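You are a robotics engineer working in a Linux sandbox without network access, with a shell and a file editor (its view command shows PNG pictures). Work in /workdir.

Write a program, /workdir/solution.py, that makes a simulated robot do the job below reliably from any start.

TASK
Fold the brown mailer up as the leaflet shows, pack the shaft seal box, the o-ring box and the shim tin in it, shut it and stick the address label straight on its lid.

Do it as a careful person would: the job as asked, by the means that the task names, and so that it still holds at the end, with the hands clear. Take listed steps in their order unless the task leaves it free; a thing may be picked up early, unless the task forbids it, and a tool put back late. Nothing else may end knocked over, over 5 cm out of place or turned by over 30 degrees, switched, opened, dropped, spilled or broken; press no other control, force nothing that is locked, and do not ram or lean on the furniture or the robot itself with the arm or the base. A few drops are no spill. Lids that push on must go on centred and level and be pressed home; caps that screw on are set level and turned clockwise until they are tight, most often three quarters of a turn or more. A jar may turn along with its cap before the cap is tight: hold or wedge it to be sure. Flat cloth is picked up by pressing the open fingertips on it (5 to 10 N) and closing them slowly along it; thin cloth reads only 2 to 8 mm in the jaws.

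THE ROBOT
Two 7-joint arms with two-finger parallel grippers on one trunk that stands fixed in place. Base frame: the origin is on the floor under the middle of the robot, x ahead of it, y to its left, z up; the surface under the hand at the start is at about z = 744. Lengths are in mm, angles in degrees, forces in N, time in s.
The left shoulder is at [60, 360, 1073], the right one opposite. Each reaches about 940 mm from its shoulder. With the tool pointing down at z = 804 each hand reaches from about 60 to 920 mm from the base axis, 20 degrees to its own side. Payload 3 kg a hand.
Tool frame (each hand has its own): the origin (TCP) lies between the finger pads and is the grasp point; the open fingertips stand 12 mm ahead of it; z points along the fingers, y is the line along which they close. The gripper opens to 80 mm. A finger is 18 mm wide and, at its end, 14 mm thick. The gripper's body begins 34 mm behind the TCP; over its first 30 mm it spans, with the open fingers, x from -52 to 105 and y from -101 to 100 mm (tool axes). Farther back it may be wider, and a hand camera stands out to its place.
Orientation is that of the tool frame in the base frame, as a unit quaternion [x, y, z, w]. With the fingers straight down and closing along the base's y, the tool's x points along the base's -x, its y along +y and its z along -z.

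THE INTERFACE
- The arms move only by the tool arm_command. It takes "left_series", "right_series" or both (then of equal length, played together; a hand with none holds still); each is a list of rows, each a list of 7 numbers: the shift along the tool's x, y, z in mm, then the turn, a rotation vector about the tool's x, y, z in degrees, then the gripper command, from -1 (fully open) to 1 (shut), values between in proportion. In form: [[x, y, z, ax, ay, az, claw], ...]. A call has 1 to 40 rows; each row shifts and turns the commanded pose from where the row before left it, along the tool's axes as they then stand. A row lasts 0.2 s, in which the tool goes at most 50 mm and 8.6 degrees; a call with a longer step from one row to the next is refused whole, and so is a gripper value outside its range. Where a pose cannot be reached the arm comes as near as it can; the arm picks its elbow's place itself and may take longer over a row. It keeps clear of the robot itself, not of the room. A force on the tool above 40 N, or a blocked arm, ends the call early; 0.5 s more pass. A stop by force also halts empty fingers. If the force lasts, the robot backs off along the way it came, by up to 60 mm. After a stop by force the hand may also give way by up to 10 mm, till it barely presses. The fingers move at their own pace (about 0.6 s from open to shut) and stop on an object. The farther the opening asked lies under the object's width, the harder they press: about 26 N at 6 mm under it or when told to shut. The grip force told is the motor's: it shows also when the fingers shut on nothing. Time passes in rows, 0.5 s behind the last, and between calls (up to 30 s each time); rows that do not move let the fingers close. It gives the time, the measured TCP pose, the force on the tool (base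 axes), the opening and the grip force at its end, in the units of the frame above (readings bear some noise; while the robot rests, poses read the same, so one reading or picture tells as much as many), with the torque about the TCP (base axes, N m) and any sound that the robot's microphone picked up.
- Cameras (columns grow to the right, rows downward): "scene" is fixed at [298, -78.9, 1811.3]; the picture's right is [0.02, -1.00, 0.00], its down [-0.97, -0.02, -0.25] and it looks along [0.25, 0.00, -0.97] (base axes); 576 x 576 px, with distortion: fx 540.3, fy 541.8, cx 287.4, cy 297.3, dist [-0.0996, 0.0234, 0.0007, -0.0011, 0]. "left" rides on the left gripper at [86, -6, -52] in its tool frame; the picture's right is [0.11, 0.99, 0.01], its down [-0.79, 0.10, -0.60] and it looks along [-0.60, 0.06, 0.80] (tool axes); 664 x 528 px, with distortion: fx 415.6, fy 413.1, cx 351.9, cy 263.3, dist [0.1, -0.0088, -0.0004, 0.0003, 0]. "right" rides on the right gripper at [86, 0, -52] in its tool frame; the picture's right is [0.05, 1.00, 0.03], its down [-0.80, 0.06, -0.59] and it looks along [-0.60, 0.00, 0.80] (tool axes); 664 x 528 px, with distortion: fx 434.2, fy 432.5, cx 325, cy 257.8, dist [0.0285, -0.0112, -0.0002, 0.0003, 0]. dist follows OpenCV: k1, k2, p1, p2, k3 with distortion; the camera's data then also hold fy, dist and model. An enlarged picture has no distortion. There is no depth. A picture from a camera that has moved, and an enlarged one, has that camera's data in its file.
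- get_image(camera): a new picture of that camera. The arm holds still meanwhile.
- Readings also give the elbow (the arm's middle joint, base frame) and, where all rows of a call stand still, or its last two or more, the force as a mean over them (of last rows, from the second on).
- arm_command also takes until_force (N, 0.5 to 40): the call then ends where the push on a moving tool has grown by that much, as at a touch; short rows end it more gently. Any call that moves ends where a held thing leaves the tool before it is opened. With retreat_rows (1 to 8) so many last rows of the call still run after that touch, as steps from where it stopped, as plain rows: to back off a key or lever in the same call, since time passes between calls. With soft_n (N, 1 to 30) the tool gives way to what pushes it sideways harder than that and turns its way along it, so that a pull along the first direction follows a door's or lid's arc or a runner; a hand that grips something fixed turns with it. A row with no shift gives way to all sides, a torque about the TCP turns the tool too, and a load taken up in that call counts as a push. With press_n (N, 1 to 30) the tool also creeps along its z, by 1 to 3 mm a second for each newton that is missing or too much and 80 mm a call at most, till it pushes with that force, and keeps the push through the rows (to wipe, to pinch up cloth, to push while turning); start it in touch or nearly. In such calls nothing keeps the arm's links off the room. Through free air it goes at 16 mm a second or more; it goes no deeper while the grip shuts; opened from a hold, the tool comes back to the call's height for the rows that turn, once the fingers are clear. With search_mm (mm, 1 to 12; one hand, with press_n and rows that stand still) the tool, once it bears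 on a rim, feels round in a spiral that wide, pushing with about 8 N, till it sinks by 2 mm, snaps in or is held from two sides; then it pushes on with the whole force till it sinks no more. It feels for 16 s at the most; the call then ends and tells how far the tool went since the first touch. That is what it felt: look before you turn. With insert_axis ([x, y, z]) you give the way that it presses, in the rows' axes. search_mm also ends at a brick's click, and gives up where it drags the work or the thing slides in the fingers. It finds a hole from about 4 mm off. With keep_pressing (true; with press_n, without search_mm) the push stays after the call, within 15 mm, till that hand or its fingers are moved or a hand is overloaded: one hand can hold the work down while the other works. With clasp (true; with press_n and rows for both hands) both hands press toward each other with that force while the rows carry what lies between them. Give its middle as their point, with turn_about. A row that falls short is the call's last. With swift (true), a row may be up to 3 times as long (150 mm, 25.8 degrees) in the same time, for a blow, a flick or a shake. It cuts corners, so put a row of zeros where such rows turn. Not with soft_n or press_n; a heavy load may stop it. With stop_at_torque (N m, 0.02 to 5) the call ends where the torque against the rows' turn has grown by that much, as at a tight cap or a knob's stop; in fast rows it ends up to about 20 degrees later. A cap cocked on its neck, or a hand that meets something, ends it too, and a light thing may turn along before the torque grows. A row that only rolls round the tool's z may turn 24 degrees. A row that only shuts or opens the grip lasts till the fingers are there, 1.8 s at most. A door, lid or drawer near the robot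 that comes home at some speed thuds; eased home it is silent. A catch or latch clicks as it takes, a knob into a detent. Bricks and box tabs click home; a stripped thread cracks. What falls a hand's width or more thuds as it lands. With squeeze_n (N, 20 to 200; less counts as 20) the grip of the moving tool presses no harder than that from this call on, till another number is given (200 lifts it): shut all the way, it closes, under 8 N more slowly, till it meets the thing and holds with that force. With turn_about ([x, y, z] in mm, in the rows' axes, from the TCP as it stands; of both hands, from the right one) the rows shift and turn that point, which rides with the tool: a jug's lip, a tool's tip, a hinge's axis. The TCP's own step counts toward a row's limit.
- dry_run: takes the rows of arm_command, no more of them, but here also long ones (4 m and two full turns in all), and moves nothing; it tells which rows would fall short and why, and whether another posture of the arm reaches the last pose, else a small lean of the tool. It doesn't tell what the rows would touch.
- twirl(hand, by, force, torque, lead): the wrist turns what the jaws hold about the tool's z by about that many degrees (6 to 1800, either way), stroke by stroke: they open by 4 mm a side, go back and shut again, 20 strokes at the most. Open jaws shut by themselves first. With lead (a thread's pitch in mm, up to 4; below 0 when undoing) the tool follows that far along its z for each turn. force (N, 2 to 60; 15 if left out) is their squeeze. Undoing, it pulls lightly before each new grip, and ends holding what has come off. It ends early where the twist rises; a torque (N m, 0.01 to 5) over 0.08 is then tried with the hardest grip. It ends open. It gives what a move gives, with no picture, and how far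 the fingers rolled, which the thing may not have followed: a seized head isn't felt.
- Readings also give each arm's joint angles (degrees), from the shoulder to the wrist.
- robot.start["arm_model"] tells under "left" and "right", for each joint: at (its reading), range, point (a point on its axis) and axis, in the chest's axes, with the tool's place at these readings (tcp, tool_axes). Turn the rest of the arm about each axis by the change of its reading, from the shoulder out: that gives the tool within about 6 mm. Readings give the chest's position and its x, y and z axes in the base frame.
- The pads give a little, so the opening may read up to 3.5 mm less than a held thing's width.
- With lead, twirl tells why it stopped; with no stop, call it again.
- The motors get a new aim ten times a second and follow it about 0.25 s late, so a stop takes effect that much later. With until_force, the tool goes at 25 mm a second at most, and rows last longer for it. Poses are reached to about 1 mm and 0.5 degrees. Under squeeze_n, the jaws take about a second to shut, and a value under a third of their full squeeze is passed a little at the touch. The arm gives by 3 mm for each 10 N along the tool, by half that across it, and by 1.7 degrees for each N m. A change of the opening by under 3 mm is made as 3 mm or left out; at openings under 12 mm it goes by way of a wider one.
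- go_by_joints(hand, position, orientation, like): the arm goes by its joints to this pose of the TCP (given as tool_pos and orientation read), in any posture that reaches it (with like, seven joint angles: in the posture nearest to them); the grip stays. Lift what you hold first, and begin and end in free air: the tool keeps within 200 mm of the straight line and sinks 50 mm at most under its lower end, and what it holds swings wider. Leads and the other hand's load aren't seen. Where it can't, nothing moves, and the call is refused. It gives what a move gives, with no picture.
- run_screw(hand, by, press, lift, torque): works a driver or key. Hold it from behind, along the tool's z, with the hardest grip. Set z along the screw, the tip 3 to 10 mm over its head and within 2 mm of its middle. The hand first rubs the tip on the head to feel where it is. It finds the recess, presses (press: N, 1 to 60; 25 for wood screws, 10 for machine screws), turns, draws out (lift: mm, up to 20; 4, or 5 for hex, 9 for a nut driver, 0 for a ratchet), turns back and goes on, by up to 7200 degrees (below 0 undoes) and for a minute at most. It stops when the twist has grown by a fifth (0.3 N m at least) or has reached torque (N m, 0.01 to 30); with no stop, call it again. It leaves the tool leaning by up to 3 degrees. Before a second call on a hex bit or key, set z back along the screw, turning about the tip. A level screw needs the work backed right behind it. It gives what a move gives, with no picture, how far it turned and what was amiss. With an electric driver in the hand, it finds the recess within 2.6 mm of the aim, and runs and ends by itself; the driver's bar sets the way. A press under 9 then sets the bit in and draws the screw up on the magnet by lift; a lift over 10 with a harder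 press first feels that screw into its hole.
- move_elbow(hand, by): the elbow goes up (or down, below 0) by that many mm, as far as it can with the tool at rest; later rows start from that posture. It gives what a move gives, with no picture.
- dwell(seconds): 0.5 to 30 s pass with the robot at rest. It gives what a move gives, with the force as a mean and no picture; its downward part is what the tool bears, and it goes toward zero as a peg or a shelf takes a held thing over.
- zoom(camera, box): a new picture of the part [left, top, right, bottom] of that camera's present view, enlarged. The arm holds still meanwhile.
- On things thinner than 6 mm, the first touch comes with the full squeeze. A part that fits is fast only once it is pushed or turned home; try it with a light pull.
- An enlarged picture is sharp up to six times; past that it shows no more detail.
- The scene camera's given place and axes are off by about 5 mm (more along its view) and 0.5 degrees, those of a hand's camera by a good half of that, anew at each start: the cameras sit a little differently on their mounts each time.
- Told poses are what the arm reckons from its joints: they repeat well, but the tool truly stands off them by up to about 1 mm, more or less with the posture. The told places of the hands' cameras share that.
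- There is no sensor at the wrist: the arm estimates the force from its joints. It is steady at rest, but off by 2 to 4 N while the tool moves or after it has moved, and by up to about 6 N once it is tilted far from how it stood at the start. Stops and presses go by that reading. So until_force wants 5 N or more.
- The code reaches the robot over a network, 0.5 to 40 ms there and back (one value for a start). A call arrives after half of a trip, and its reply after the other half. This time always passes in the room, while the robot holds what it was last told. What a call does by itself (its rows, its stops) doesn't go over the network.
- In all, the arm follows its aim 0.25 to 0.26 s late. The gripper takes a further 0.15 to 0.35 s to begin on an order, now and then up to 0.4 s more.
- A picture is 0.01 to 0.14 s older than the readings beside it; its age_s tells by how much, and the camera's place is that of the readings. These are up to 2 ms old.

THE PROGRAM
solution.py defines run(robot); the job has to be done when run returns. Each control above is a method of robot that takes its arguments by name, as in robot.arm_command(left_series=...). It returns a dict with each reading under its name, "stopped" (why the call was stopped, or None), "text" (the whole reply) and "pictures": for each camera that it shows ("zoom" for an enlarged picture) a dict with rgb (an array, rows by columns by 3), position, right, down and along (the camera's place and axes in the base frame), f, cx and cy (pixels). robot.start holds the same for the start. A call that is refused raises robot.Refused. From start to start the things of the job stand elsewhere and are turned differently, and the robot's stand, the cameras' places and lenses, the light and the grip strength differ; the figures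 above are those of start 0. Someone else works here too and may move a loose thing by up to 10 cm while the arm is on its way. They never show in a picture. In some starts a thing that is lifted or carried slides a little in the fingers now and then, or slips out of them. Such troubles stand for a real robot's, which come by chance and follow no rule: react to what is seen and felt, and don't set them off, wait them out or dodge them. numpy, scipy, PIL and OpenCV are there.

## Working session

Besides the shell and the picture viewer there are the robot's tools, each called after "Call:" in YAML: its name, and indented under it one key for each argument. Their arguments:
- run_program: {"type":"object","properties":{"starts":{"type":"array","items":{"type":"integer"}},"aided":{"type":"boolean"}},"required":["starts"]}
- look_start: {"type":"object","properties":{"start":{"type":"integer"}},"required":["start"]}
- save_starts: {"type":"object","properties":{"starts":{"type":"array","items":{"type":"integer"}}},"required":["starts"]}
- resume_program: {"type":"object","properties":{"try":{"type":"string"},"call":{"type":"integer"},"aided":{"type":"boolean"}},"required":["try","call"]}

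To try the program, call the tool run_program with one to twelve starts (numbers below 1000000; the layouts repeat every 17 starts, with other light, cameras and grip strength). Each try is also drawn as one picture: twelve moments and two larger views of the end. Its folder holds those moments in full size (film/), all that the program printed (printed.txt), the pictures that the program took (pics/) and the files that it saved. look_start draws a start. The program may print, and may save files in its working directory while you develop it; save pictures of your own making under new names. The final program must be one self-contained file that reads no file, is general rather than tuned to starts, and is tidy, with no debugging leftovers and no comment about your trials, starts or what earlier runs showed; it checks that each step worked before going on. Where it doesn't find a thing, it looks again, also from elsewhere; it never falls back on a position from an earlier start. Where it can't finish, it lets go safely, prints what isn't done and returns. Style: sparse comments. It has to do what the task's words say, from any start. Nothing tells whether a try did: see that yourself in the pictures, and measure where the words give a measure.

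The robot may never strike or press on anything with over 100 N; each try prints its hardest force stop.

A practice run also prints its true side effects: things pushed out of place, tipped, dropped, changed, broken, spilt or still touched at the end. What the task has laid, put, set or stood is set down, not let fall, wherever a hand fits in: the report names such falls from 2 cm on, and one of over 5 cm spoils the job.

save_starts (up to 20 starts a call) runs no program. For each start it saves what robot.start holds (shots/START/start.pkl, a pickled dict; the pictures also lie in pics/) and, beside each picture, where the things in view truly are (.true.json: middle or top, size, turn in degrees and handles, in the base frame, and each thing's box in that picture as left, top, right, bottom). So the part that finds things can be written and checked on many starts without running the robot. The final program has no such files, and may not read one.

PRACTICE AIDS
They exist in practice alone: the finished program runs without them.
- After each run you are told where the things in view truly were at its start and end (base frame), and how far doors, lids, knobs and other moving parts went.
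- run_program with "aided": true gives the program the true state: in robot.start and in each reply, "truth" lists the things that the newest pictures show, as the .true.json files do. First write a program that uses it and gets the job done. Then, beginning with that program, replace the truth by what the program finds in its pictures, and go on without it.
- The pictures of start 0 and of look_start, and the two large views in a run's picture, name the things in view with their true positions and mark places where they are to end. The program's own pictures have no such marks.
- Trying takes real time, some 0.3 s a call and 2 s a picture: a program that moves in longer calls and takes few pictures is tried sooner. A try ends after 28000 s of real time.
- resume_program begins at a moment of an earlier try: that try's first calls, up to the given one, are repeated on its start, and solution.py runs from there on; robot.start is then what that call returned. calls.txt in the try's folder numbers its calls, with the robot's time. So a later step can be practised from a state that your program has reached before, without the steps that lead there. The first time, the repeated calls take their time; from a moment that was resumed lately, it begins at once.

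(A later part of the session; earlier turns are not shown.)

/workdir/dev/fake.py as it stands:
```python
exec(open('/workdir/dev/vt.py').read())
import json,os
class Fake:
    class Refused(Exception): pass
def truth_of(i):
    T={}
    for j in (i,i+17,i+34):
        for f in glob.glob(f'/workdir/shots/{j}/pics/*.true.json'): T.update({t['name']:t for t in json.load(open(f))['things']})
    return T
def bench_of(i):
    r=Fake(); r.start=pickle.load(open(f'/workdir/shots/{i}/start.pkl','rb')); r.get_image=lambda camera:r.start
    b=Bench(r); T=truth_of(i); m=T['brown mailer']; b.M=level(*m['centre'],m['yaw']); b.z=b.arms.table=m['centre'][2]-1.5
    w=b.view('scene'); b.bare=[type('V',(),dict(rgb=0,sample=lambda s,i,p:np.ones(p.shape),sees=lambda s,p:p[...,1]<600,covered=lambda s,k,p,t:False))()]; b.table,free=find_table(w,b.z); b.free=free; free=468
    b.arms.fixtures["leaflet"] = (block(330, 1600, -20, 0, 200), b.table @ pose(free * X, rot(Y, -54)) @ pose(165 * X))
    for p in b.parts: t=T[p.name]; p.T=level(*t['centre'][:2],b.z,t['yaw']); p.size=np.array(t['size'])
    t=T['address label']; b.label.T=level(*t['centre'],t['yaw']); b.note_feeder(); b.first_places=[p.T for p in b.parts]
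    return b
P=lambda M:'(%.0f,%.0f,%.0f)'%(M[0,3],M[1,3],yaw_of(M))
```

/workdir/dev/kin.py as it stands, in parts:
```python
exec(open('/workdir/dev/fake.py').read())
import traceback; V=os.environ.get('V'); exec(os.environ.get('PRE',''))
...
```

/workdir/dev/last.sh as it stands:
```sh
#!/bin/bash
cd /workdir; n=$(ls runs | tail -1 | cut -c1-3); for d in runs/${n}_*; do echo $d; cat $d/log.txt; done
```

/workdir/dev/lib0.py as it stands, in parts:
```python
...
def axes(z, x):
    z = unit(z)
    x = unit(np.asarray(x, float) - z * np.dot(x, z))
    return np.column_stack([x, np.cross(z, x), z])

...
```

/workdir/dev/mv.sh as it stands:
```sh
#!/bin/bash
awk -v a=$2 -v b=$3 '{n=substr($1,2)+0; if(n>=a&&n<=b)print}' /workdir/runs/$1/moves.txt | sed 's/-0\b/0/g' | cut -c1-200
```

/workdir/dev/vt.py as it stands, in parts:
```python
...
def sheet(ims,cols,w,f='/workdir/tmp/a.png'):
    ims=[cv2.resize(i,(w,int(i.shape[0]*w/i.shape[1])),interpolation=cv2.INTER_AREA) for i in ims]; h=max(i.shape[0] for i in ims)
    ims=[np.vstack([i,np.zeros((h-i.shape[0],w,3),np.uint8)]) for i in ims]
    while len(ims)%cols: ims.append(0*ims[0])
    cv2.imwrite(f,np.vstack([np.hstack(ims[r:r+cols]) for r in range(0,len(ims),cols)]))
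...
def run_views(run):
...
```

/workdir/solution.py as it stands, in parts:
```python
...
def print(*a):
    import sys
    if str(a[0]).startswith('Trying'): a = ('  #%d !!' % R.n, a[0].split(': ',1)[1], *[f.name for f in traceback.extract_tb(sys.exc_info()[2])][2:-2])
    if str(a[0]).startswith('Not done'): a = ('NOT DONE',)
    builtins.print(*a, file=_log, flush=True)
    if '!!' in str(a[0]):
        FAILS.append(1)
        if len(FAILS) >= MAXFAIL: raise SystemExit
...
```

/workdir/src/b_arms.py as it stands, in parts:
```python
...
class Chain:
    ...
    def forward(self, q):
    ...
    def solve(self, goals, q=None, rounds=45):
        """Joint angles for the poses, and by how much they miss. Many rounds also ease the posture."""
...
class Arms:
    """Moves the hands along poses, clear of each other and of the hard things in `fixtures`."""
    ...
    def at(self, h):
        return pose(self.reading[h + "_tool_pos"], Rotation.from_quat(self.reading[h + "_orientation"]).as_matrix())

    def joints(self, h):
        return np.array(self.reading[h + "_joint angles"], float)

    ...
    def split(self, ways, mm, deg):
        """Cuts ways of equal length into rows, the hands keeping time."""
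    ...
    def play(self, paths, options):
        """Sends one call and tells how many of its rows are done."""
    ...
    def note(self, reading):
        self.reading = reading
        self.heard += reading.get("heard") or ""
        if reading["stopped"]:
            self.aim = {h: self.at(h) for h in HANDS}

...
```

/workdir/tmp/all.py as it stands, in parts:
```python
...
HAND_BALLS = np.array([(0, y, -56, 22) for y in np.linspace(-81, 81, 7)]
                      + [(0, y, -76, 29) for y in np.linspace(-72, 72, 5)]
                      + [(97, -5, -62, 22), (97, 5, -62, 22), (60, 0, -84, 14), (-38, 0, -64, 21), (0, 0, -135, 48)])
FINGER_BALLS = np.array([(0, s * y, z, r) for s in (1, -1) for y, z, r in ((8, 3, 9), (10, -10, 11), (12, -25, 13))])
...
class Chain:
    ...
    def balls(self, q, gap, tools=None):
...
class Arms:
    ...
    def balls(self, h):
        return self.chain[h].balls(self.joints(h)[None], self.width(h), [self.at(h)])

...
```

```bash
cd /workdir && cat src/a_geom.py src/b_arms.py > solution.py && cat >> solution.py <<'EOF'
def I(v): return '('+','.join('%d'%round(x) for x in v)+')'
def run(robot):
    f=open('log.txt','w'); A=Arms(robot); h='left'; c=A.chain[h]
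    def say(w):
        t=A.reading['text']; print(w,A.reading['time'],I(A.joints(h)),I(A.reading[h+'_elbow']),I(A.at(h)[:3,3]),A.reading['stopped'] or '',[l[:200] for l in t.split('\n') if 'reach' in l or 'elbow ' in l],file=f,flush=True)
    def gj(T,q):
        try: A.note(robot.go_by_joints(hand=h,position=T[:3,3].tolist(),orientation=Rotation.from_matrix(T[:3,:3]).as_quat().tolist(),like=[float(v) for v in q])); A.aim[h]=T; say('gj'+I(q))
        except robot.Refused as e: print('refused',e,file=f)
    def me(by):
        try: A.note(robot.move_elbow(hand=h,by=by)); say('me%d'%by)
        except robot.Refused as e: print('refused',e,file=f)
    FK=lambda q:c.forward(np.array([q],float))[0][0]
    q0=(-122,70,117,146,-40,73,-53); gj(FK(q0),q0)
    q1=(-132,21,98,166,-53,27,-109); gj(FK(q1),q1)
    for by in (-100,-20,-20,-50,-200): me(by)
    gj(FK(q1),c.solve([FK(q1)])[0][0]); gj(FK(q0),q0)
    G=FK((-96,51,82,165,-90,27,-26))
    path=A.split({h:[G]},45,8)[h]; q=A.joints(h)
    for T in path:
        q=c.solve([T],q,3)[0][0]
        try: A.play({h:[T]},{})
        except Trouble: pass
        say('row'+I(q))
    gj(FK(q0),q0); gj(G,(-96,51,82,165,-90,27,-26)); me(-40)
EOF
python3 -c "compile(open('/workdir/solution.py').read(),'s','exec')"
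```

```text
(no output)
```

Call:
run_program:
  starts: [0]
  aided: true

```text
start 0: the program ran to its end; ended at 21 s after 19 calls; force stops 0; side effects: none; picture: runs/081_start0/film.png
truly, at the start (base frame, mm): brown mailer middle [491.0, -153.0, 746.0], turned -80.0 degrees; shaft seal box middle [556.0, 132.0, 754.0], turned -136.0 degrees; brown mailer inside top [495.0, -152.0, 747.0], turned -80.0 degrees; o-ring box middle [678.0, 228.0, 753.0], turned -42.0 degrees; shim tin middle [584.0, 208.0, 752.0], turned -35.0 degrees; address label middle [621.0, -365.0, 819.0], turned -129.0 degrees; brown mailer right outer wall middle [513.0, -276.0, 746.0], turned to -0.0 degrees (shut 90.0, open 0.0); brown mailer right wall top middle [519.0, -310.0, 746.0], turned to 0.0 degrees (shut 90.0, open 0.0); brown mailer right inner wall middle [525.0, -344.0, 746.0], turned to 0.0 degrees (shut 90.0, open 0.0); brown mailer right front ear middle [424.0, -283.0, 746.0], turned to -0.0 degrees (shut 90.0, open 0.0); brown mailer right back ear middle [599.0, -251.0, 746.0], turned to 0.0 degrees (shut 90.0, open 0.0); brown mailer front wall middle [402.0, -169.0, 746.0], turned to 0.0 degrees (shut 90.0, open 0.0); brown mailer back wall middle [580.0, -136.0, 746.0], turned to -0.0 degrees (shut 90.0, open 0.0); label feeder middle [653.0, -391.0, 782.0], turned -129.0 degrees; brown mailer right lid wing middle [687.0, -224.0, 746.0], turned to 0.0 degrees (shut 90.0, open 0.0); brown mailer lid middle [667.0, -121.0, 746.0], turned to -0.0 degrees (shut 90.0, open 0.0)
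truly, at the end (base frame, mm): brown mailer middle [491.0, -153.0, 746.0], turned -80.0 degrees; shaft seal box middle [556.0, 132.0, 754.0], turned -136.0 degrees; brown mailer inside top [495.0, -152.0, 747.0], turned -80.0 degrees; o-ring box middle [678.0, 228.0, 753.0], turned -42.0 degrees; shim tin middle [584.0, 208.0, 752.0], turned -35.0 degrees; address label middle [621.0, -365.0, 819.0], turned -129.0 degrees; brown mailer right outer wall middle [513.0, -276.0, 746.0], turned to -0.0 degrees (shut 90.0, open 0.0); brown mailer right wall top middle [519.0, -310.0, 746.0], turned to 0.0 degrees (shut 90.0, open 0.0); brown mailer right inner wall middle [525.0, -344.0, 746.0], turned to 0.0 degrees (shut 90.0, open 0.0); brown mailer right front ear middle [424.0, -283.0, 746.0], turned to -0.0 degrees (shut 90.0, open 0.0); brown mailer right back ear middle [599.0, -251.0, 746.0], turned to 0.0 degrees (shut 90.0, open 0.0); brown mailer front wall middle [402.0, -169.0, 746.0], turned to 0.0 degrees (shut 90.0, open 0.0); brown mailer back wall middle [580.0, -136.0, 746.0], turned to -0.0 degrees (shut 90.0, open 0.0); label feeder middle [653.0, -391.0, 782.0], turned -129.0 degrees; brown mailer right lid wing middle [687.0, -224.0, 746.0], turned to 0.0 degrees (shut 90.0, open 0.0); brown mailer lid middle [667.0, -121.0, 746.0], turned to -0.0 degrees (shut 90.0, open 0.0)
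truly, parts that move: brown mailer right outer wall turns from 90 (shut) to 0 (open) degrees: -0 at the start, -0 to -0 on the way, -0 at the end; brown mailer right wall top turns from 90 (shut) to 0 (open) degrees: 0 at the start, 0 to 0 on the way, 0 at the end; brown mailer right inner wall turns from 90 (shut) to 0 (open) degrees: 0 at the start, 0 to 0 on the way, 0 at the end; brown mailer right front ear turns from 90 (shut) to 0 (open) degrees: -0 at the start, -0 to -0 on the way, -0 at the end; brown mailer right back ear turns from 90 (shut) to 0 (open) degrees: 0 at the start, 0 to 0 on the way, 0 at the end; brown mailer front wall turns from 90 (shut) to 0 (open) degrees: 0 at the start, 0 to 0 on the way, 0 at the end; brown mailer back wall turns from 90 (shut) to 0 (open) degrees: -0 at the start, -0 to -0 on the way, -0 at the end; brown mailer right lid wing turns from 90 (shut) to 0 (open) degrees: 0 at the start, 0 to 0 on the way, 0 at the end
```

```bash
cd /workdir && dev/last.sh | cut -c1-300
```

```text
runs/081_start0
gj(-122,70,117,146,-40,73,-53) 4.8 (-122,71,117,146,-40,74,-52) (-28,642,1212) (441,410,1074)  []
refused it found no way there; nothing moved
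me-100 6.1 (-112,89,116,144,-54,87,-42) (11,680,1114) (442,410,1073)  []
me-20 7.0 (-110,92,116,144,-56,90,-40) (20,683,1096) (442,410,1073)  []
me-20 7.9 (-108,96,117,143,-57,93,-38) (29,685,1079) (442,411,1073)  []
me-50 8.8 (-107,98,118,143,-59,95,-37) (38,686,1064) (442,411,1073)  ['left hand out of reach, approached as far as the arm can: row 1']
me-200 9.6 (-107,98,118,143,-59,95,-37) (38,686,1064) (442,411,1073)  ['left hand out of reach, approached as far as the arm can: row 1']
refused it found no way there; nothing moved
gj(-122,70,117,146,-40,73,-53) 11.2 (-122,71,117,146,-41,73,-53) (-27,642,1212) (442,410,1073)  []
row(-122,71,115,151,-44,68,-52) 12.0 (-122,71,115,151,-44,68,-52) (-27,644,1208) (435,386,1044)  []
row(-122,70,112,156,-49,63,-51) 12.7 (-121,71,112,156,-49,63,-50) (-25,646,1207) (427,360,1015)  []
row(-120,69,108,161,-54,56,-49) 13.4 (-120,69,108,161,-54,57,-49) (-18,647,1208) (419,336,986)  []
row(-118,66,103,164,-60,50,-47) 14.2 (-118,66,103,164,-61,50,-47) (-1,647,1217) (411,311,956)  []
row(-114,61,98,166,-68,42,-43) 15.3 (-118,47,104,168,-52,30,-53) (28,590,1303) (404,287,928)  []
row(-106,56,91,167,-77,34,-37) 16.6 (-112,32,104,171,-46,12,-56) (77,528,1353) (396,261,898)  []
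row(-96,50,82,165,-90,26,-26) 17.3 (-96,20,94,172,-36,-3,-62) (131,468,1373) (389,237,869)  []
gj(-122,70,117,146,-40,73,-53) 20.0 (-122,71,117,146,-40,74,-53) (-27,642,1213) (442,411,1073)  []
refused it found no way there; nothing moved
me-40 21.0 (-118,76,116,145,-45,78,-49) (-18,658,1182) (442,411,1073)  []
```

```bash
cd /workdir && export OMP_NUM_THREADS=1 && cat > tmp/m.py <<'EOF'
exec(open('/workdir/dev/kin.py').read().split("if __name__")[0])
b=bench_of(0); c=b.arms.chain['left']
print(c.points[0],c.axes[0])
Q=np.array([(-118,66,103,164,-61,50,-47),(-114,61,98,166,-68,42,-43),(-96,50,82,165,-90,26,-26),(-118,47,104,168,-52,30,-53),(-112,32,104,171,-46,12,-56),(-96,20,94,172,-36,-3,-62),(-132,21,98,166,-53,27,-108),(-136,16,103,167,-45,23,-13),(-96,67,92,161,-81,69,-30),(-108,31,132,170,-69,17,11),(-122,75,121,172,-57,79,24),(-111,30,102,166,-57,36,-9),(-113,22,110,170,-52,27,-9),(-76,22,102,167,-53,28,41),(-126,25,108,173,-45,3,-53),(-65,32,79,173,37,-31,-110)],float)
T,Pp,A=c.forward(Q); B=c.balls(Q,0); n=len(HAND_BALLS)+len(FINGER_BALLS)
for q,p,a,bb in zip(Q,Pp,A,B):
    f=a[4]*np.sign(a[4]@(p[4]-p[3])); line=p[4]-np.arange(0,385,4)[:,None]*f
    o=[]
    for dz in (0,100,200):
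        d=np.linalg.norm(line-(p[0]-dz*Z),axis=1); o.append('%d@%d'%(d.min(),4*d.argmin()))
    print(I(q),'wrist',I(p[4]-p[0]),'elbow',I(p[3]-p[0]),*o)
EOF
python3 tmp/m.py
```

```text
[  60.   359.9 1073.1] [ 0.  0. -1.]
(-118,66,103,164,-61,50,-47) wrist (255,76,43) elbow (-61,286,145) 248@104 293@68 358@36
(-114,61,98,166,-68,42,-43) wrist (251,58,13) elbow (-35,281,163) 238@96 276@52 334@8
(-96,50,82,165,-90,26,-26) wrist (258,25,-49) elbow (55,257,194) 243@100 261@36 299@0
(-118,47,104,168,-52,30,-53) wrist (242,48,14) elbow (-31,230,230) 228@92 269@28 326@0
(-112,32,104,171,-46,12,-56) wrist (229,14,-14) elbow (18,170,279) 213@84 244@4 295@0
(-96,20,94,172,-36,-3,-62) wrist (219,-9,-44) elbow (71,111,299) 208@84 226@0 269@0
(-132,21,98,166,-53,27,-108) wrist (219,135,-21) elbow (-8,131,299) 238@96 268@8 313@0
(-136,16,103,167,-45,23,-13) wrist (215,130,-23) elbow (6,106,309) 233@96 262@4 307@0
(-96,67,92,161,-81,69,-30) wrist (286,7,1) elbow (52,297,126) 263@112 293@76 347@40
(-108,31,132,170,-69,17,11) wrist (211,-96,38) elbow (23,129,299) 218@88 270@8 332@0
(-122,75,121,172,-57,79,24) wrist (201,31,95) elbow (-96,287,123) 208@84 273@64 354@44
(-111,30,102,166,-57,36,-9) wrist (256,29,-5) elbow (24,163,282) 238@96 274@16 323@0
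(-113,22,110,170,-52,27,-9) wrist (235,1,-15) elbow (35,115,304) 218@88 249@0 299@0
(-76,22,102,167,-53,28,41) wrist (221,-120,-17) elbow (103,80,299) 233@96 264@8 311@0
(-126,25,108,173,-45,3,-53) wrist (211,51,-22) elbow (-1,136,297) 202@80 230@0 280@0
(-65,32,79,173,37,-31,-110) wrist (190,-83,-68) elbow (150,130,260) 202@80 209@0 245@0
```

```bash
cd /workdir && export OMP_NUM_THREADS=1 && grep "aside" runs/080_start2/log.txt; grep -B3 -A3 "not gripped" runs/080_start0/log.txt | cut -c1-120; dev/mv.sh 080_start0 97 101 | cut -c1-60; cat > tmp/m.py <<'EOF'
exec(open('/workdir/dev/fake.py').read())
V,d=run_views('080_start2'); last=None
for v in d['views']:
    t=v['truth'].get('shim tin')
    if t and (last is None or np.abs(np.subtract(t['centre'],last)).max()>5): print(v['n'],t['n'],t['centre'],t.get('tilt'),t['size']); last=t['centre']
sheet([cv2.imread(V[n].file) for n in (477,487,490)],3,500)
V,d=run_views('080_start0'); last=None
for v in d['views']:
    t=v['truth'].get('o-ring box')
    if t and (last is None or np.abs(np.subtract(t['centre'],last)).max()>5): print(v['n'],t['n'],t['centre'],t['yaw'],t['size']); last=t['centre']
EOF
python3 tmp/m.py
```

```text
  #96 aside shaft seal box (403,345,48) -> (400,580,48)
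  #164 aside o-ring box (532,396,47) -> (620,580,47)
  #89 look 0.98 F74
[2] #92 t140 
  #92 route (458,-121,-85) -> (500,100,-90)
  #100 !! the o-ring box is not gripped take clear_for
  #114 aside o-ring box (746,292,140) -> (660,400,140)
  #125 aside shaft seal box (556,130,44) -> (500,440,44)
  #136 aside shim tin (584,208,0) -> (780,440,0)
#97  L(-328,248,28) f(0,-1,0) g63 j34 r(279,-40,311) f(-1,-1
#98  L(-328,249,21) f(0,-1,0) g63 j34 r(279,-40,311) f(-1,-1
#99  L(-328,249,9) f(0,-2,1) g63 j33 r(279,-40,311) f(-1,-1,
#100  L(-328,249,8) f(-1,-1,0) g0 j33 r(279,-40,311) f(-2,-1
#101  L(-289,8,311) f(1,0,1) g80 j27 r(279,-39,311) f(-1,-1,
14 14 [661.0, 313.0, 745.0] 0 [45.0, 45.0, 18.0]Traceback (most recent call last):
  File "/workdir/tmp/m.py", line 6, in <module>
    sheet([cv2.imread(V[n].file) for n in (477,487,490)],3,500)
                      ^^^^^^^^^
AttributeError: 'NoneType' object has no attribute 'file'
```

View /workdir/tmp/a.png

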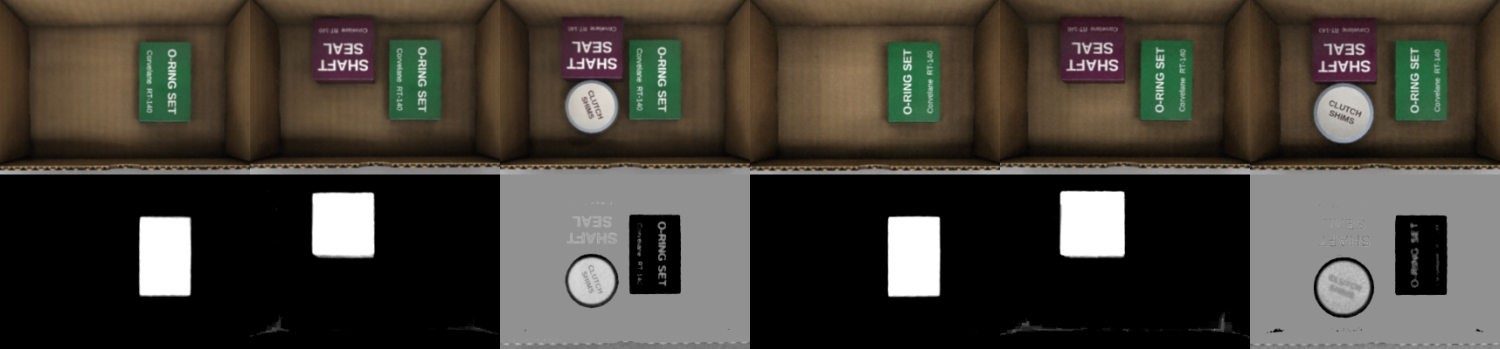

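```bash
cd /workdir && dev/mv.sh 080_start1 268 287 | sed -E 's/ l\([^)]*\) / l /; s/ g[0-9]+ j[0-9]+ R/ R/' | cut -c1-130; echo; dev/mv.sh 080_start1 404 417 | sed -E 's/ r\([^)]*\) / r /' | cut -c1-130; echo; dev/mv.sh 080_start1 485 490 | cut -c1-150
```

```text
#268  l f(0,2,9) R(237,-8,130) f(-2,0,-2) g60 j35 M(0,0,1)/0 t0 
#269  L(-56,-60,37) f(-1,0,10) g3 j23 r(236,-8,130) f(-2,0,-2) g60 j35 M(0,0,0)/0 t0 F90
#270  l f(0,1,10) R(139,-8,106) f(-2,-2,-1) g60 j37 M(0,0,1)/0 t0 feR89 beR89 sR87 rR4 iR3
#271  l f(0,0,10) R(97,-9,34) f(-3,-1,2) g60 j36 M(0,0,0)/0 t0 sR90 rR98 iR52
#272  l f(6,1,10) R(105,-21,23) f(-10,-1,-1) g62 j39 M(3,-1,1)/-1 t0 iR64
#273  l f(9,3,9) R(98,-20,23) f(-8,-2,-2) g45 j39 M(4,-1,1)/-1 t0 
#274  l f(8,3,9) R(91,-20,24) f(-7,-3,-1) g29 j38 M(4,-1,1)/-1 t0 
#275  l f(8,3,9) R(90,-20,25) f(-3,-3,2) g17 j38 M(3,-1,1)/0 t0 rR78 iR91
#276  l f(8,3,8) R(90,-20,24) f(1,-9,22) g16 j38 M(3,-1,0)/0 t0 rR74 iR96
#277  l f(7,3,9) R(90,-19,24) f(-6,-2,-1) g17 j38 M(3,-1,1)/0 t0 rR78 iR91
#278  l f(5,3,9) R(91,-20,24) f(-1,-1,0) g12 j38 M(2,-1,1)/0 t0 rR69 iR107
#279  l f(4,3,8) R(91,-19,22) f(3,-6,15) g11 j38 M(2,-1,0)/0 t0 
#280  l f(4,2,9) R(91,-19,23) f(-2,-2,-2) g16 j39 M(2,-1,1)/0 t0 rR72 iR102
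#281  l f(4,3,10) R(91,-19,24) f(-2,-2,-1) g12 j38 M(2,-1,1)/0 t0 rR70 iR106
#282  l f(4,3,9) R(91,-19,22) f(3,-5,16) g12 j38 M(2,-1,0)/0 t0 
#283  l f(4,2,10) R(91,-19,23) f(-1,-1,-2) g16 j38 M(2,-1,1)/0 t0 
#284  l f(3,2,10) R(92,-19,23) f(1,0,-2) g10 j38 M(2,-1,1)/0 t0 iR110
#285  l f(3,3,9) R(91,-18,22) f(3,-5,15) g10 j38 M(1,-1,0)/0 t0 
#286  l f(3,2,10) R(91,-19,23) f(-3,-1,-2) g16 j38 M(1,-1,1)/0 t0 rR72 iR102
#287  l f(3,2,9) R(91,-19,23) f(-2,0,-1) g40 j38 M(1,-1,0)/0 t0 sR88 iR88

#404  L(-236,-10,129) f(0,2,0) g60 j30 r f(-2,-2,7) g3 j27 M(-1,0,0)/0 t0 
#405  l(-236,-10,130) f(-1,2,0) g60 j30 R(56,-59,37) f(-2,-1,8) g3 j27 M(-1,0,1)/0 t0 
#406  L(-138,-10,106) f(-1,2,0) g60 j23 r f(0,-2,8) g3 j27 M(0,0,1)/0 t0 sL88 rL4 iL3
#407  L(-96,-11,34) f(1,1,4) g60 j28 r f(0,-1,8) g3 j27 M(0,0,0)/0 t0 feL90 beL90 sL90 rL99 iL49
#408  L(-105,-21,24) f(9,2,2) g61 j36 r f(-5,-1,8) g3 j27 M(-3,0,1)/1 t0 iL63
#409  L(-98,-22,24) f(5,1,1) g45 j36 r f(-9,-1,6) g3 j27 M(-4,-1,1)/1 t0 
#410  L(-90,-21,24) f(7,1,0) g30 j36 r f(-6,-1,6) g3 j27 M(-3,0,0)/0 t0 rL97
#411  L(-89,-21,25) f(3,2,4) g18 j36 r f(-8,-2,6) g3 j27 M(-3,0,1)/0 t0 rL81 iL86
#412  L(-89,-21,25) f(0,0,26) g17 j36 r f(-8,-1,5) g3 j27 M(-3,0,0)/0 t0 rL78 iL91
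#413  L(-89,-21,25) f(2,0,4) g17 j36 r f(-7,-2,5) g3 j27 M(-3,0,0)/0 t0 rL79
#414  L(-90,-21,25) f(0,1,8) g12 j36 r f(-6,-2,6) g3 j27 M(-3,0,0)/0 t0 rL70 iL105
#415  L(-91,-20,21) f(-2,0,19) g12 j36 r f(-6,-2,5) g3 j27 M(-3,0,0)/0 t0 iL108
#416  L(-90,-21,23) f(0,3,-2) g17 j36 r f(-4,-2,6) g3 j27 M(-1,-1,1)/0 t0 rL73 iL99
#417  L(-90,-21,24) f(-2,3,0) g13 j36 r f(-4,-2,6) g3 j27 M(-2,0,1)/0 t0 rL70 iL105

#485  l(-90,-34,41) f(0,4,13) g10 j30 R(46,97,256) f(-1,-2,-1) g44 j48 M(0,0,1)/0 t0 
#486  l(-90,-34,41) f(0,2,12) g10 j30 R(46,90,205) f(0,-3,-1) g44 j46 M(0,0,1)/0 t0 
#487  l(-90,-34,41) f(-1,4,11) g10 j30 R(45,90,206) f(1,-2,0) g3 j46 M(0,0,1)/0 t0 
#488  l(-90,-34,41) f(1,3,1) g10 j30 R(45,158,53) f(0,0,3) g3 j42 M(0,0,1)/0 t0 B87 L-108 T132
#489  L(-89,-34,40) f(0,0,13) g10 j30 R(45,153,49) f(5,6,27) g3 j42 M(0,0,0)/0 t0 B91 L-114
#490  L(-89,-34,40) f(0,0,14) g10 j30 R(45,153,49) f(5,6,26) g3 j42 M(0,0,0)/0 t0 
```

```bash
cd /workdir && cat > dev/lock.sh <<'EOF'
#!/bin/bash
# worker lines from the roll to the end of locking
for r in "$@"; do echo $r; grep -E "[LR]\(-?(8[0-9]|9[0-9]|10[0-9]),-?[0-9]+,[123][0-9]\)" /workdir/runs/$r/moves.txt | grep -E " g[23] " | sed -E 's/ [lr]\([^)]*\) f\([^)]*\) g[0-9]+ j-?[0-9]+//; s/ j-?[0-9]+//; s/ t0//; s/-0\b/0/g; s/ (fe|be)[LR][0-9]+//g; s/\/-?[0-9]+//; s/ +/ /g'; done
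EOF
chmod +x dev/lock.sh; dev/lock.sh 080_start8 080_start2; dev/lock.sh 080_start1 | awk '{n=substr($1,2)+0; if((n>300&&n<380)||n>430)print}'
```

```text
080_start8
#257 R(107,-32,34) f(1,-1,0) g80 M(1,1,1)
#270 R(105,25,21) f(1,-2,2) g80 M(0,0,1) B86
#299 R(96,-11,34) f(-2,-2,3) g60 M(0,-1,1) sR90 rR99 iR48
#300 R(106,-22,24) f(-5,-2,0) g61 M(3,-2,1) iR63
#301 R(99,-21,24) f(-6,-1,0) g45 M(4,-2,1) rR97
#302 R(91,-22,25) f(-5,0,1) g29 M(4,-2,1) 
#303 R(90,-21,25) f(-2,1,5) g18 M(4,-2,1) rR80 iR87
#304 R(90,-21,25) f(1,-3,19) g17 M(3,-2,1) rR78 iR90
#305 R(90,-21,25) f(2,-5,23) g17 M(3,-2,1) 
#306 R(90,-21,25) f(-1,0,4) g18 M(3,-2,1) rR80 iR89
#307 R(92,-20,26) f(3,-1,7) g9 M(2,-1,1) rR70 iR110
#308 R(92,-19,23) f(6,-4,16) g10 M(2,-1,1) rR80 iR100
#309 R(90,-21,24) f(0,1,1) g15 M(2,-1,1) 
#310 R(90,-21,25) f(0,1,1) g39 M(2,-1,1) 
#358 L(-107,-30,32) f(-1,1,-2) g80 M(-1,-2,1)
#374 L(-105,26,20) f(-1,-1,-3) g80 M(0,0,1)
#396 L(-96,-9,32) f(4,-1,-2) g60 M(0,0,1) sL89 rL98 iL51
#397 L(-104,-20,23) f(11,0,-2) g61 M(-2,0,1) iL63
#398 L(-96,-20,23) f(10,-1,-1) g45 M(-2,0,1) 
#399 L(-88,-20,22) f(9,-2,-2) g30 M(-2,0,1) 
#400 L(-89,-19,24) f(3,-1,3) g16 M(-1,0,1) rL77 iL93
#401 L(-90,-19,22) f(-2,-3,21) g13 M(-1,0,1) rL71 iL104
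#402 L(-90,-19,22) f(1,0,-3) g16 M(0,0,1) 
#403 L(-90,-19,23) f(0,0,-3) g9 M(0,0,1) iL109
#404 L(-90,-19,19) f(1,0,-3) g10 M(0,0,1) rL91 iL90
#405 L(-90,-19,19) f(-1,1,12) g10 R(57,-59,39) f(7,-1,12) g3 j31 M(0,0,1) 
#406 L(-90,-20,23) f(0,0,-5) g16 M(-1,0,1) 
#407 L(-90,-20,23) f(0,1,-5) g40 M(-1,0,1) 
080_start2
#186 R(107,-30,34) f(1,0,0) g80 M(0,1,0)
#200 R(106,27,22) f(2,-1,2) g80 M(1,1,0) B85
#229 R(97,-9,34) f(-1,-2,4) g60 M(0,1,0) sR90 rR97 iR52
#230 R(106,-20,25) f(-7,0,0) g62 M(3,0,0) iR64
#231 R(99,-20,24) f(-5,-1,2) g45 M(4,0,0) 
#232 R(90,-20,24) f(-6,-1,1) g29 M(3,0,0) 
#233 R(89,-19,25) f(-4,1,6) g18 M(4,0,0) rR83 iR84
#234 R(89,-19,25) f(1,-4,23) g17 M(4,0,0) rR78 iR90
#235 R(90,-20,24) f(-3,1,4) g18 M(3,0,0) rR80
#236 R(92,-19,25) f(1,1,3) g10 M(3,0,0) rR69 iR109
#237 R(92,-17,19) f(2,-3,10) g10 M(2,0,0) B88 rR81 iR100
#238 R(91,-18,23) f(-1,-2,1) g15 M(2,0,0) 
#239 R(91,-18,24) f(-1,-2,1) g39 M(2,0,0) 
#274 L(-106,-31,33) f(-2,0,-2) g79 M(0,1,0)
#287 L(-103,25,21) f(-1,-1,-1) g79 M(-1,1,0)
#311 L(-95,-10,33) f(1,1,2) g60 M(1,1,0) sL90 rL99 iL50
#312 L(-104,-20,23) f(6,-2,1) g61 M(-2,0,0) iL63
#313 L(-97,-21,24) f(4,0,0) g45 M(-2,0,0) 
#314 L(-89,-21,24) f(4,-1,-2) g29 M(-2,0,0) 
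#315 L(-87,-20,24) f(3,-1,3) g19 M(-2,0,0) rL86 iL79
#316 L(-87,-20,24) f(1,-7,26) g19 M(-2,0,0) rL82 iL84
#317 L(-88,-20,24) f(1,0,3) g18 M(-2,0,0) iL86
#318 L(-89,-20,25) f(-1,-1,5) g14 M(-2,0,0) rL71 iL102
#319 L(-90,-20,21) f(-3,-4,18) g12 M(-1,0,0) rL69 iL108
#320 L(-89,-20,23) f(2,-1,0) g16 M(-1,0,0) rL74 iL99
#321 L(-90,-20,23) f(1,-1,-2) g9 M(0,0,0) rL70 iL110
#322 L(-90,-20,23) f(1,0,-2) g9 R(55,-60,38) f(2,0,10) g3 j33 M(0,0,0) 
#323 L(-90,-20,22) f(0,-4,20) g10 M(0,0,0) rL81 iL100
#324 L(-90,-20,23) f(1,-2,0) g17 M(0,0,0) 
#325 L(-90,-20,23) f(1,-2,0) g41 M(0,0,0) 
#328 R(86,-19,23) f(-2,-1,-1) g24 M(0,0,0) iR93
#329 R(90,-19,24) f(-3,-2,0) g10 M(1,0,0) sR90 iR109
#330 R(90,-19,22) f(-1,-3,15) g11 M(1,0,0) 
#331 R(91,-20,23) f(-2,0,-2) g16 M(1,0,1) 
#332 R(91,-20,23) f(-1,0,-2) g10 M(1,0,1) 
#333 R(91,-19,21) f(2,-4,13) g10 M(1,1,0) rR81 iR100
#334 R(91,-19,23) f(-1,-1,-2) g15 M(1,1,1) 
#335 R(91,-19,23) f(-1,-1,-2) g40 M(1,1,1) 
#372 L(-107,-31,33) f(-2,3,0) g80 M(0,1,1)
#456 L(-85,-21,25) f(0,1,2) g24 M(0,0,0) 
#457 L(-90,-21,24) f(2,1,1) g10 M(0,0,1) 
#458 L(-91,-20,20) f(-2,-1,15) g10 M(0,0,0) rL81 iL100
#459 L(-90,-21,24) f(1,4,0) g16 M(-1,0,1) 
#460 L(-90,-21,24) f(1,4,0) g40 M(-1,0,1) 
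#461 L(-90,-21,35) f(1,1,0) g40 M(-1,0,1) 
```

```bash
cd /workdir && sed -i 's/ | grep -E " g\[23\] "/ | grep -E " g[1-5] "/' dev/lock.sh; dev/mv.sh 080_start1 317 338 | sed -E 's/ [lr]\([^)]*\) f\([^)]*\) g[0-9]+ j-?[0-9]+//; s/ j-?[0-9]+//' | cut -c1-90;  dev/mv.sh 080_start1 452 468 | sed -E 's/ [lr]\([^)]*\) f\([^)]*\) g[0-9]+ j-?[0-9]+//; s/ j-?[0-9]+//' | cut -c1-90
```

```text
#320  R(111,-20,140) f(-2,-2,-3) g80 M(0,0,1)/0 t0 beR87
#321 move_elbow R(110,-19,140) f(-2,-2,-2) g80 M(0,0,1)/0 t0 
#322  L(-56,-59,38) f(1,2,10) g3 M(1,0,1)/0 t0 F90
#323  R(63,-20,70) f(-1,-2,-1) g80 M(1,0,1)/0 t0 feR89 beR89 sR87
#324  R(67,-20,63) f(-2,-2,-1) g65 M(1,0,1)/0 t0 
#325  R(74,-20,57) f(-2,-1,-1) g50 M(0,1,1)/0 t0 
#326  R(79,-19,53) f(-2,-2,-2) g37 M(0,0,1)/0 t0 
#327  R(79,-20,23) f(-2,-2,0) g36 M(0,0,0)/0 t0 rR71 iR80
#328  R(86,-19,23) f(-2,-1,-1) g24 M(0,0,0)/0 t0 iR93
#329  R(90,-19,24) f(-3,-2,0) g10 M(1,0,0)/0 t0 sR90 iR109
#330  R(90,-19,22) f(-1,-3,15) g11 M(1,0,0)/0 t0 
#331  R(91,-20,23) f(-2,0,-2) g16 M(1,0,1)/0 t0 
#332  R(91,-20,23) f(-1,0,-2) g10 M(1,0,1)/0 t0 
#333  R(91,-19,21) f(2,-4,13) g10 M(1,1,0)/0 t0 rR81 iR100
#334  R(91,-19,23) f(-1,-1,-2) g15 M(1,1,1)/0 t0 
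#335  R(91,-19,23) f(-1,-1,-2) g40 M(1,1,1)/0 t0 
#336  R(92,-20,120) f(-2,0,-1) g40 M(1,0,1)/0 t0 
#337  L(-57,-60,38) f(2,3,0) g3 M(0,0,1)/0 t0 
#338  L(-57,-60,38) f(2,3,0) g40 M(0,0,0)/0 t0 
#452  L(-73,-21,58) f(0,2,0) g50 M(0,0,1)/0 t0 
#453  L(-79,-22,54) f(0,3,1) g36 M(0,0,1)/0 t0 
#454  L(-79,-21,51) f(1,2,1) g36 M(0,0,1)/0 t0 
#455  L(-78,-21,25) f(-1,2,2) g36 M(0,0,0)/0 t0 
#456  L(-85,-21,25) f(0,1,2) g24 M(0,0,0)/0 t0 
#457  L(-90,-21,24) f(2,1,1) g10 M(0,0,1)/0 t0 
#458  L(-91,-20,20) f(-2,-1,15) g10 M(0,0,0)/0 t0 rL81 iL100
#459  L(-90,-21,24) f(1,4,0) g16 M(-1,0,1)/0 t0 
#460  L(-90,-21,24) f(1,4,0) g40 M(-1,0,1)/0 t0 
#461  L(-90,-21,35) f(1,1,0) g40 M(-1,0,1)/0 t0 
#462  L(-91,-21,89) f(0,3,-1) g40 M(-1,0,1)/0 t0 
#463  L(-92,-21,121) f(1,2,-2) g40 M(-1,0,0)/0 t0 
#464  R(57,-59,37) f(0,-2,-2) g3 M(0,0,1)/0 t0 
#465  R(57,-59,37) f(0,-2,-2) g40 M(0,0,0)/0 t0 
#466  R(77,-58,89) f(-1,-3,-2) g40 M(0,0,0)/0 t0 
#467 move_elbow L(-92,-21,120) f(1,2,1) g40 M(0,0,0)/0 t0 
#468  L(-241,-81,290) f(1,2,0) g80 M(0,0,0)/0 t0 
```

```bash
cd /workdir && for r in 079_start14 079_start7 080_start2 080_start8; do grep -E " L-(10[5-9]|11[0-9])" runs/$r/moves.txt | cut -c1-140; done; grep -A2 "^\[5\]" runs/080_start1/log.txt runs/080_start8/log.txt | grep route; grep " T[0-9]" runs/080_start[128]/log.txt | grep "L-[5-9]" | cut -c1-80
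```

```text
#308  l(-90,-33,39) f(1,-1,9) g10 j20 R(44,150,48) f(1,3,24) g3 j37 M(-0,-1,-0)/0 t0 L-115 T134
#313  l(-90,-33,41) f(-0,-1,2) g10 j28 R(46,157,54) f(-1,-2,3) g3 j26 M(-0,-2,1)/0 t0 B87 L-107 T132
#314  L(-90,-33,41) f(-0,1,15) g10 j28 R(46,152,49) f(3,3,25) g3 j26 M(-0,-2,0)/0 t0 B90 L-113
#352  L(-44,152,47) f(-5,11,27) g3 j35 r(90,-33,39) f(1,1,11) g10 j20 M(-0,0,-0)/0 t0 L-115 T134
#433  l(-89,-33,40) f(1,-0,9) g10 j22 R(44,153,49) f(4,5,26) g3 j35 M(1,0,1)/0 t0 L-114 T132
runs/080_start8/log.txt-  #418 route (471,221,-105) -> (471,221,-105)
runs/080_start1/log.txt:  #499 look 0.99 L-69 T80
runs/080_start2/log.txt:  #363 look 1.00 L-69 T80
runs/080_start8/log.txt:  #446 look 0.99 L-68 T79
```

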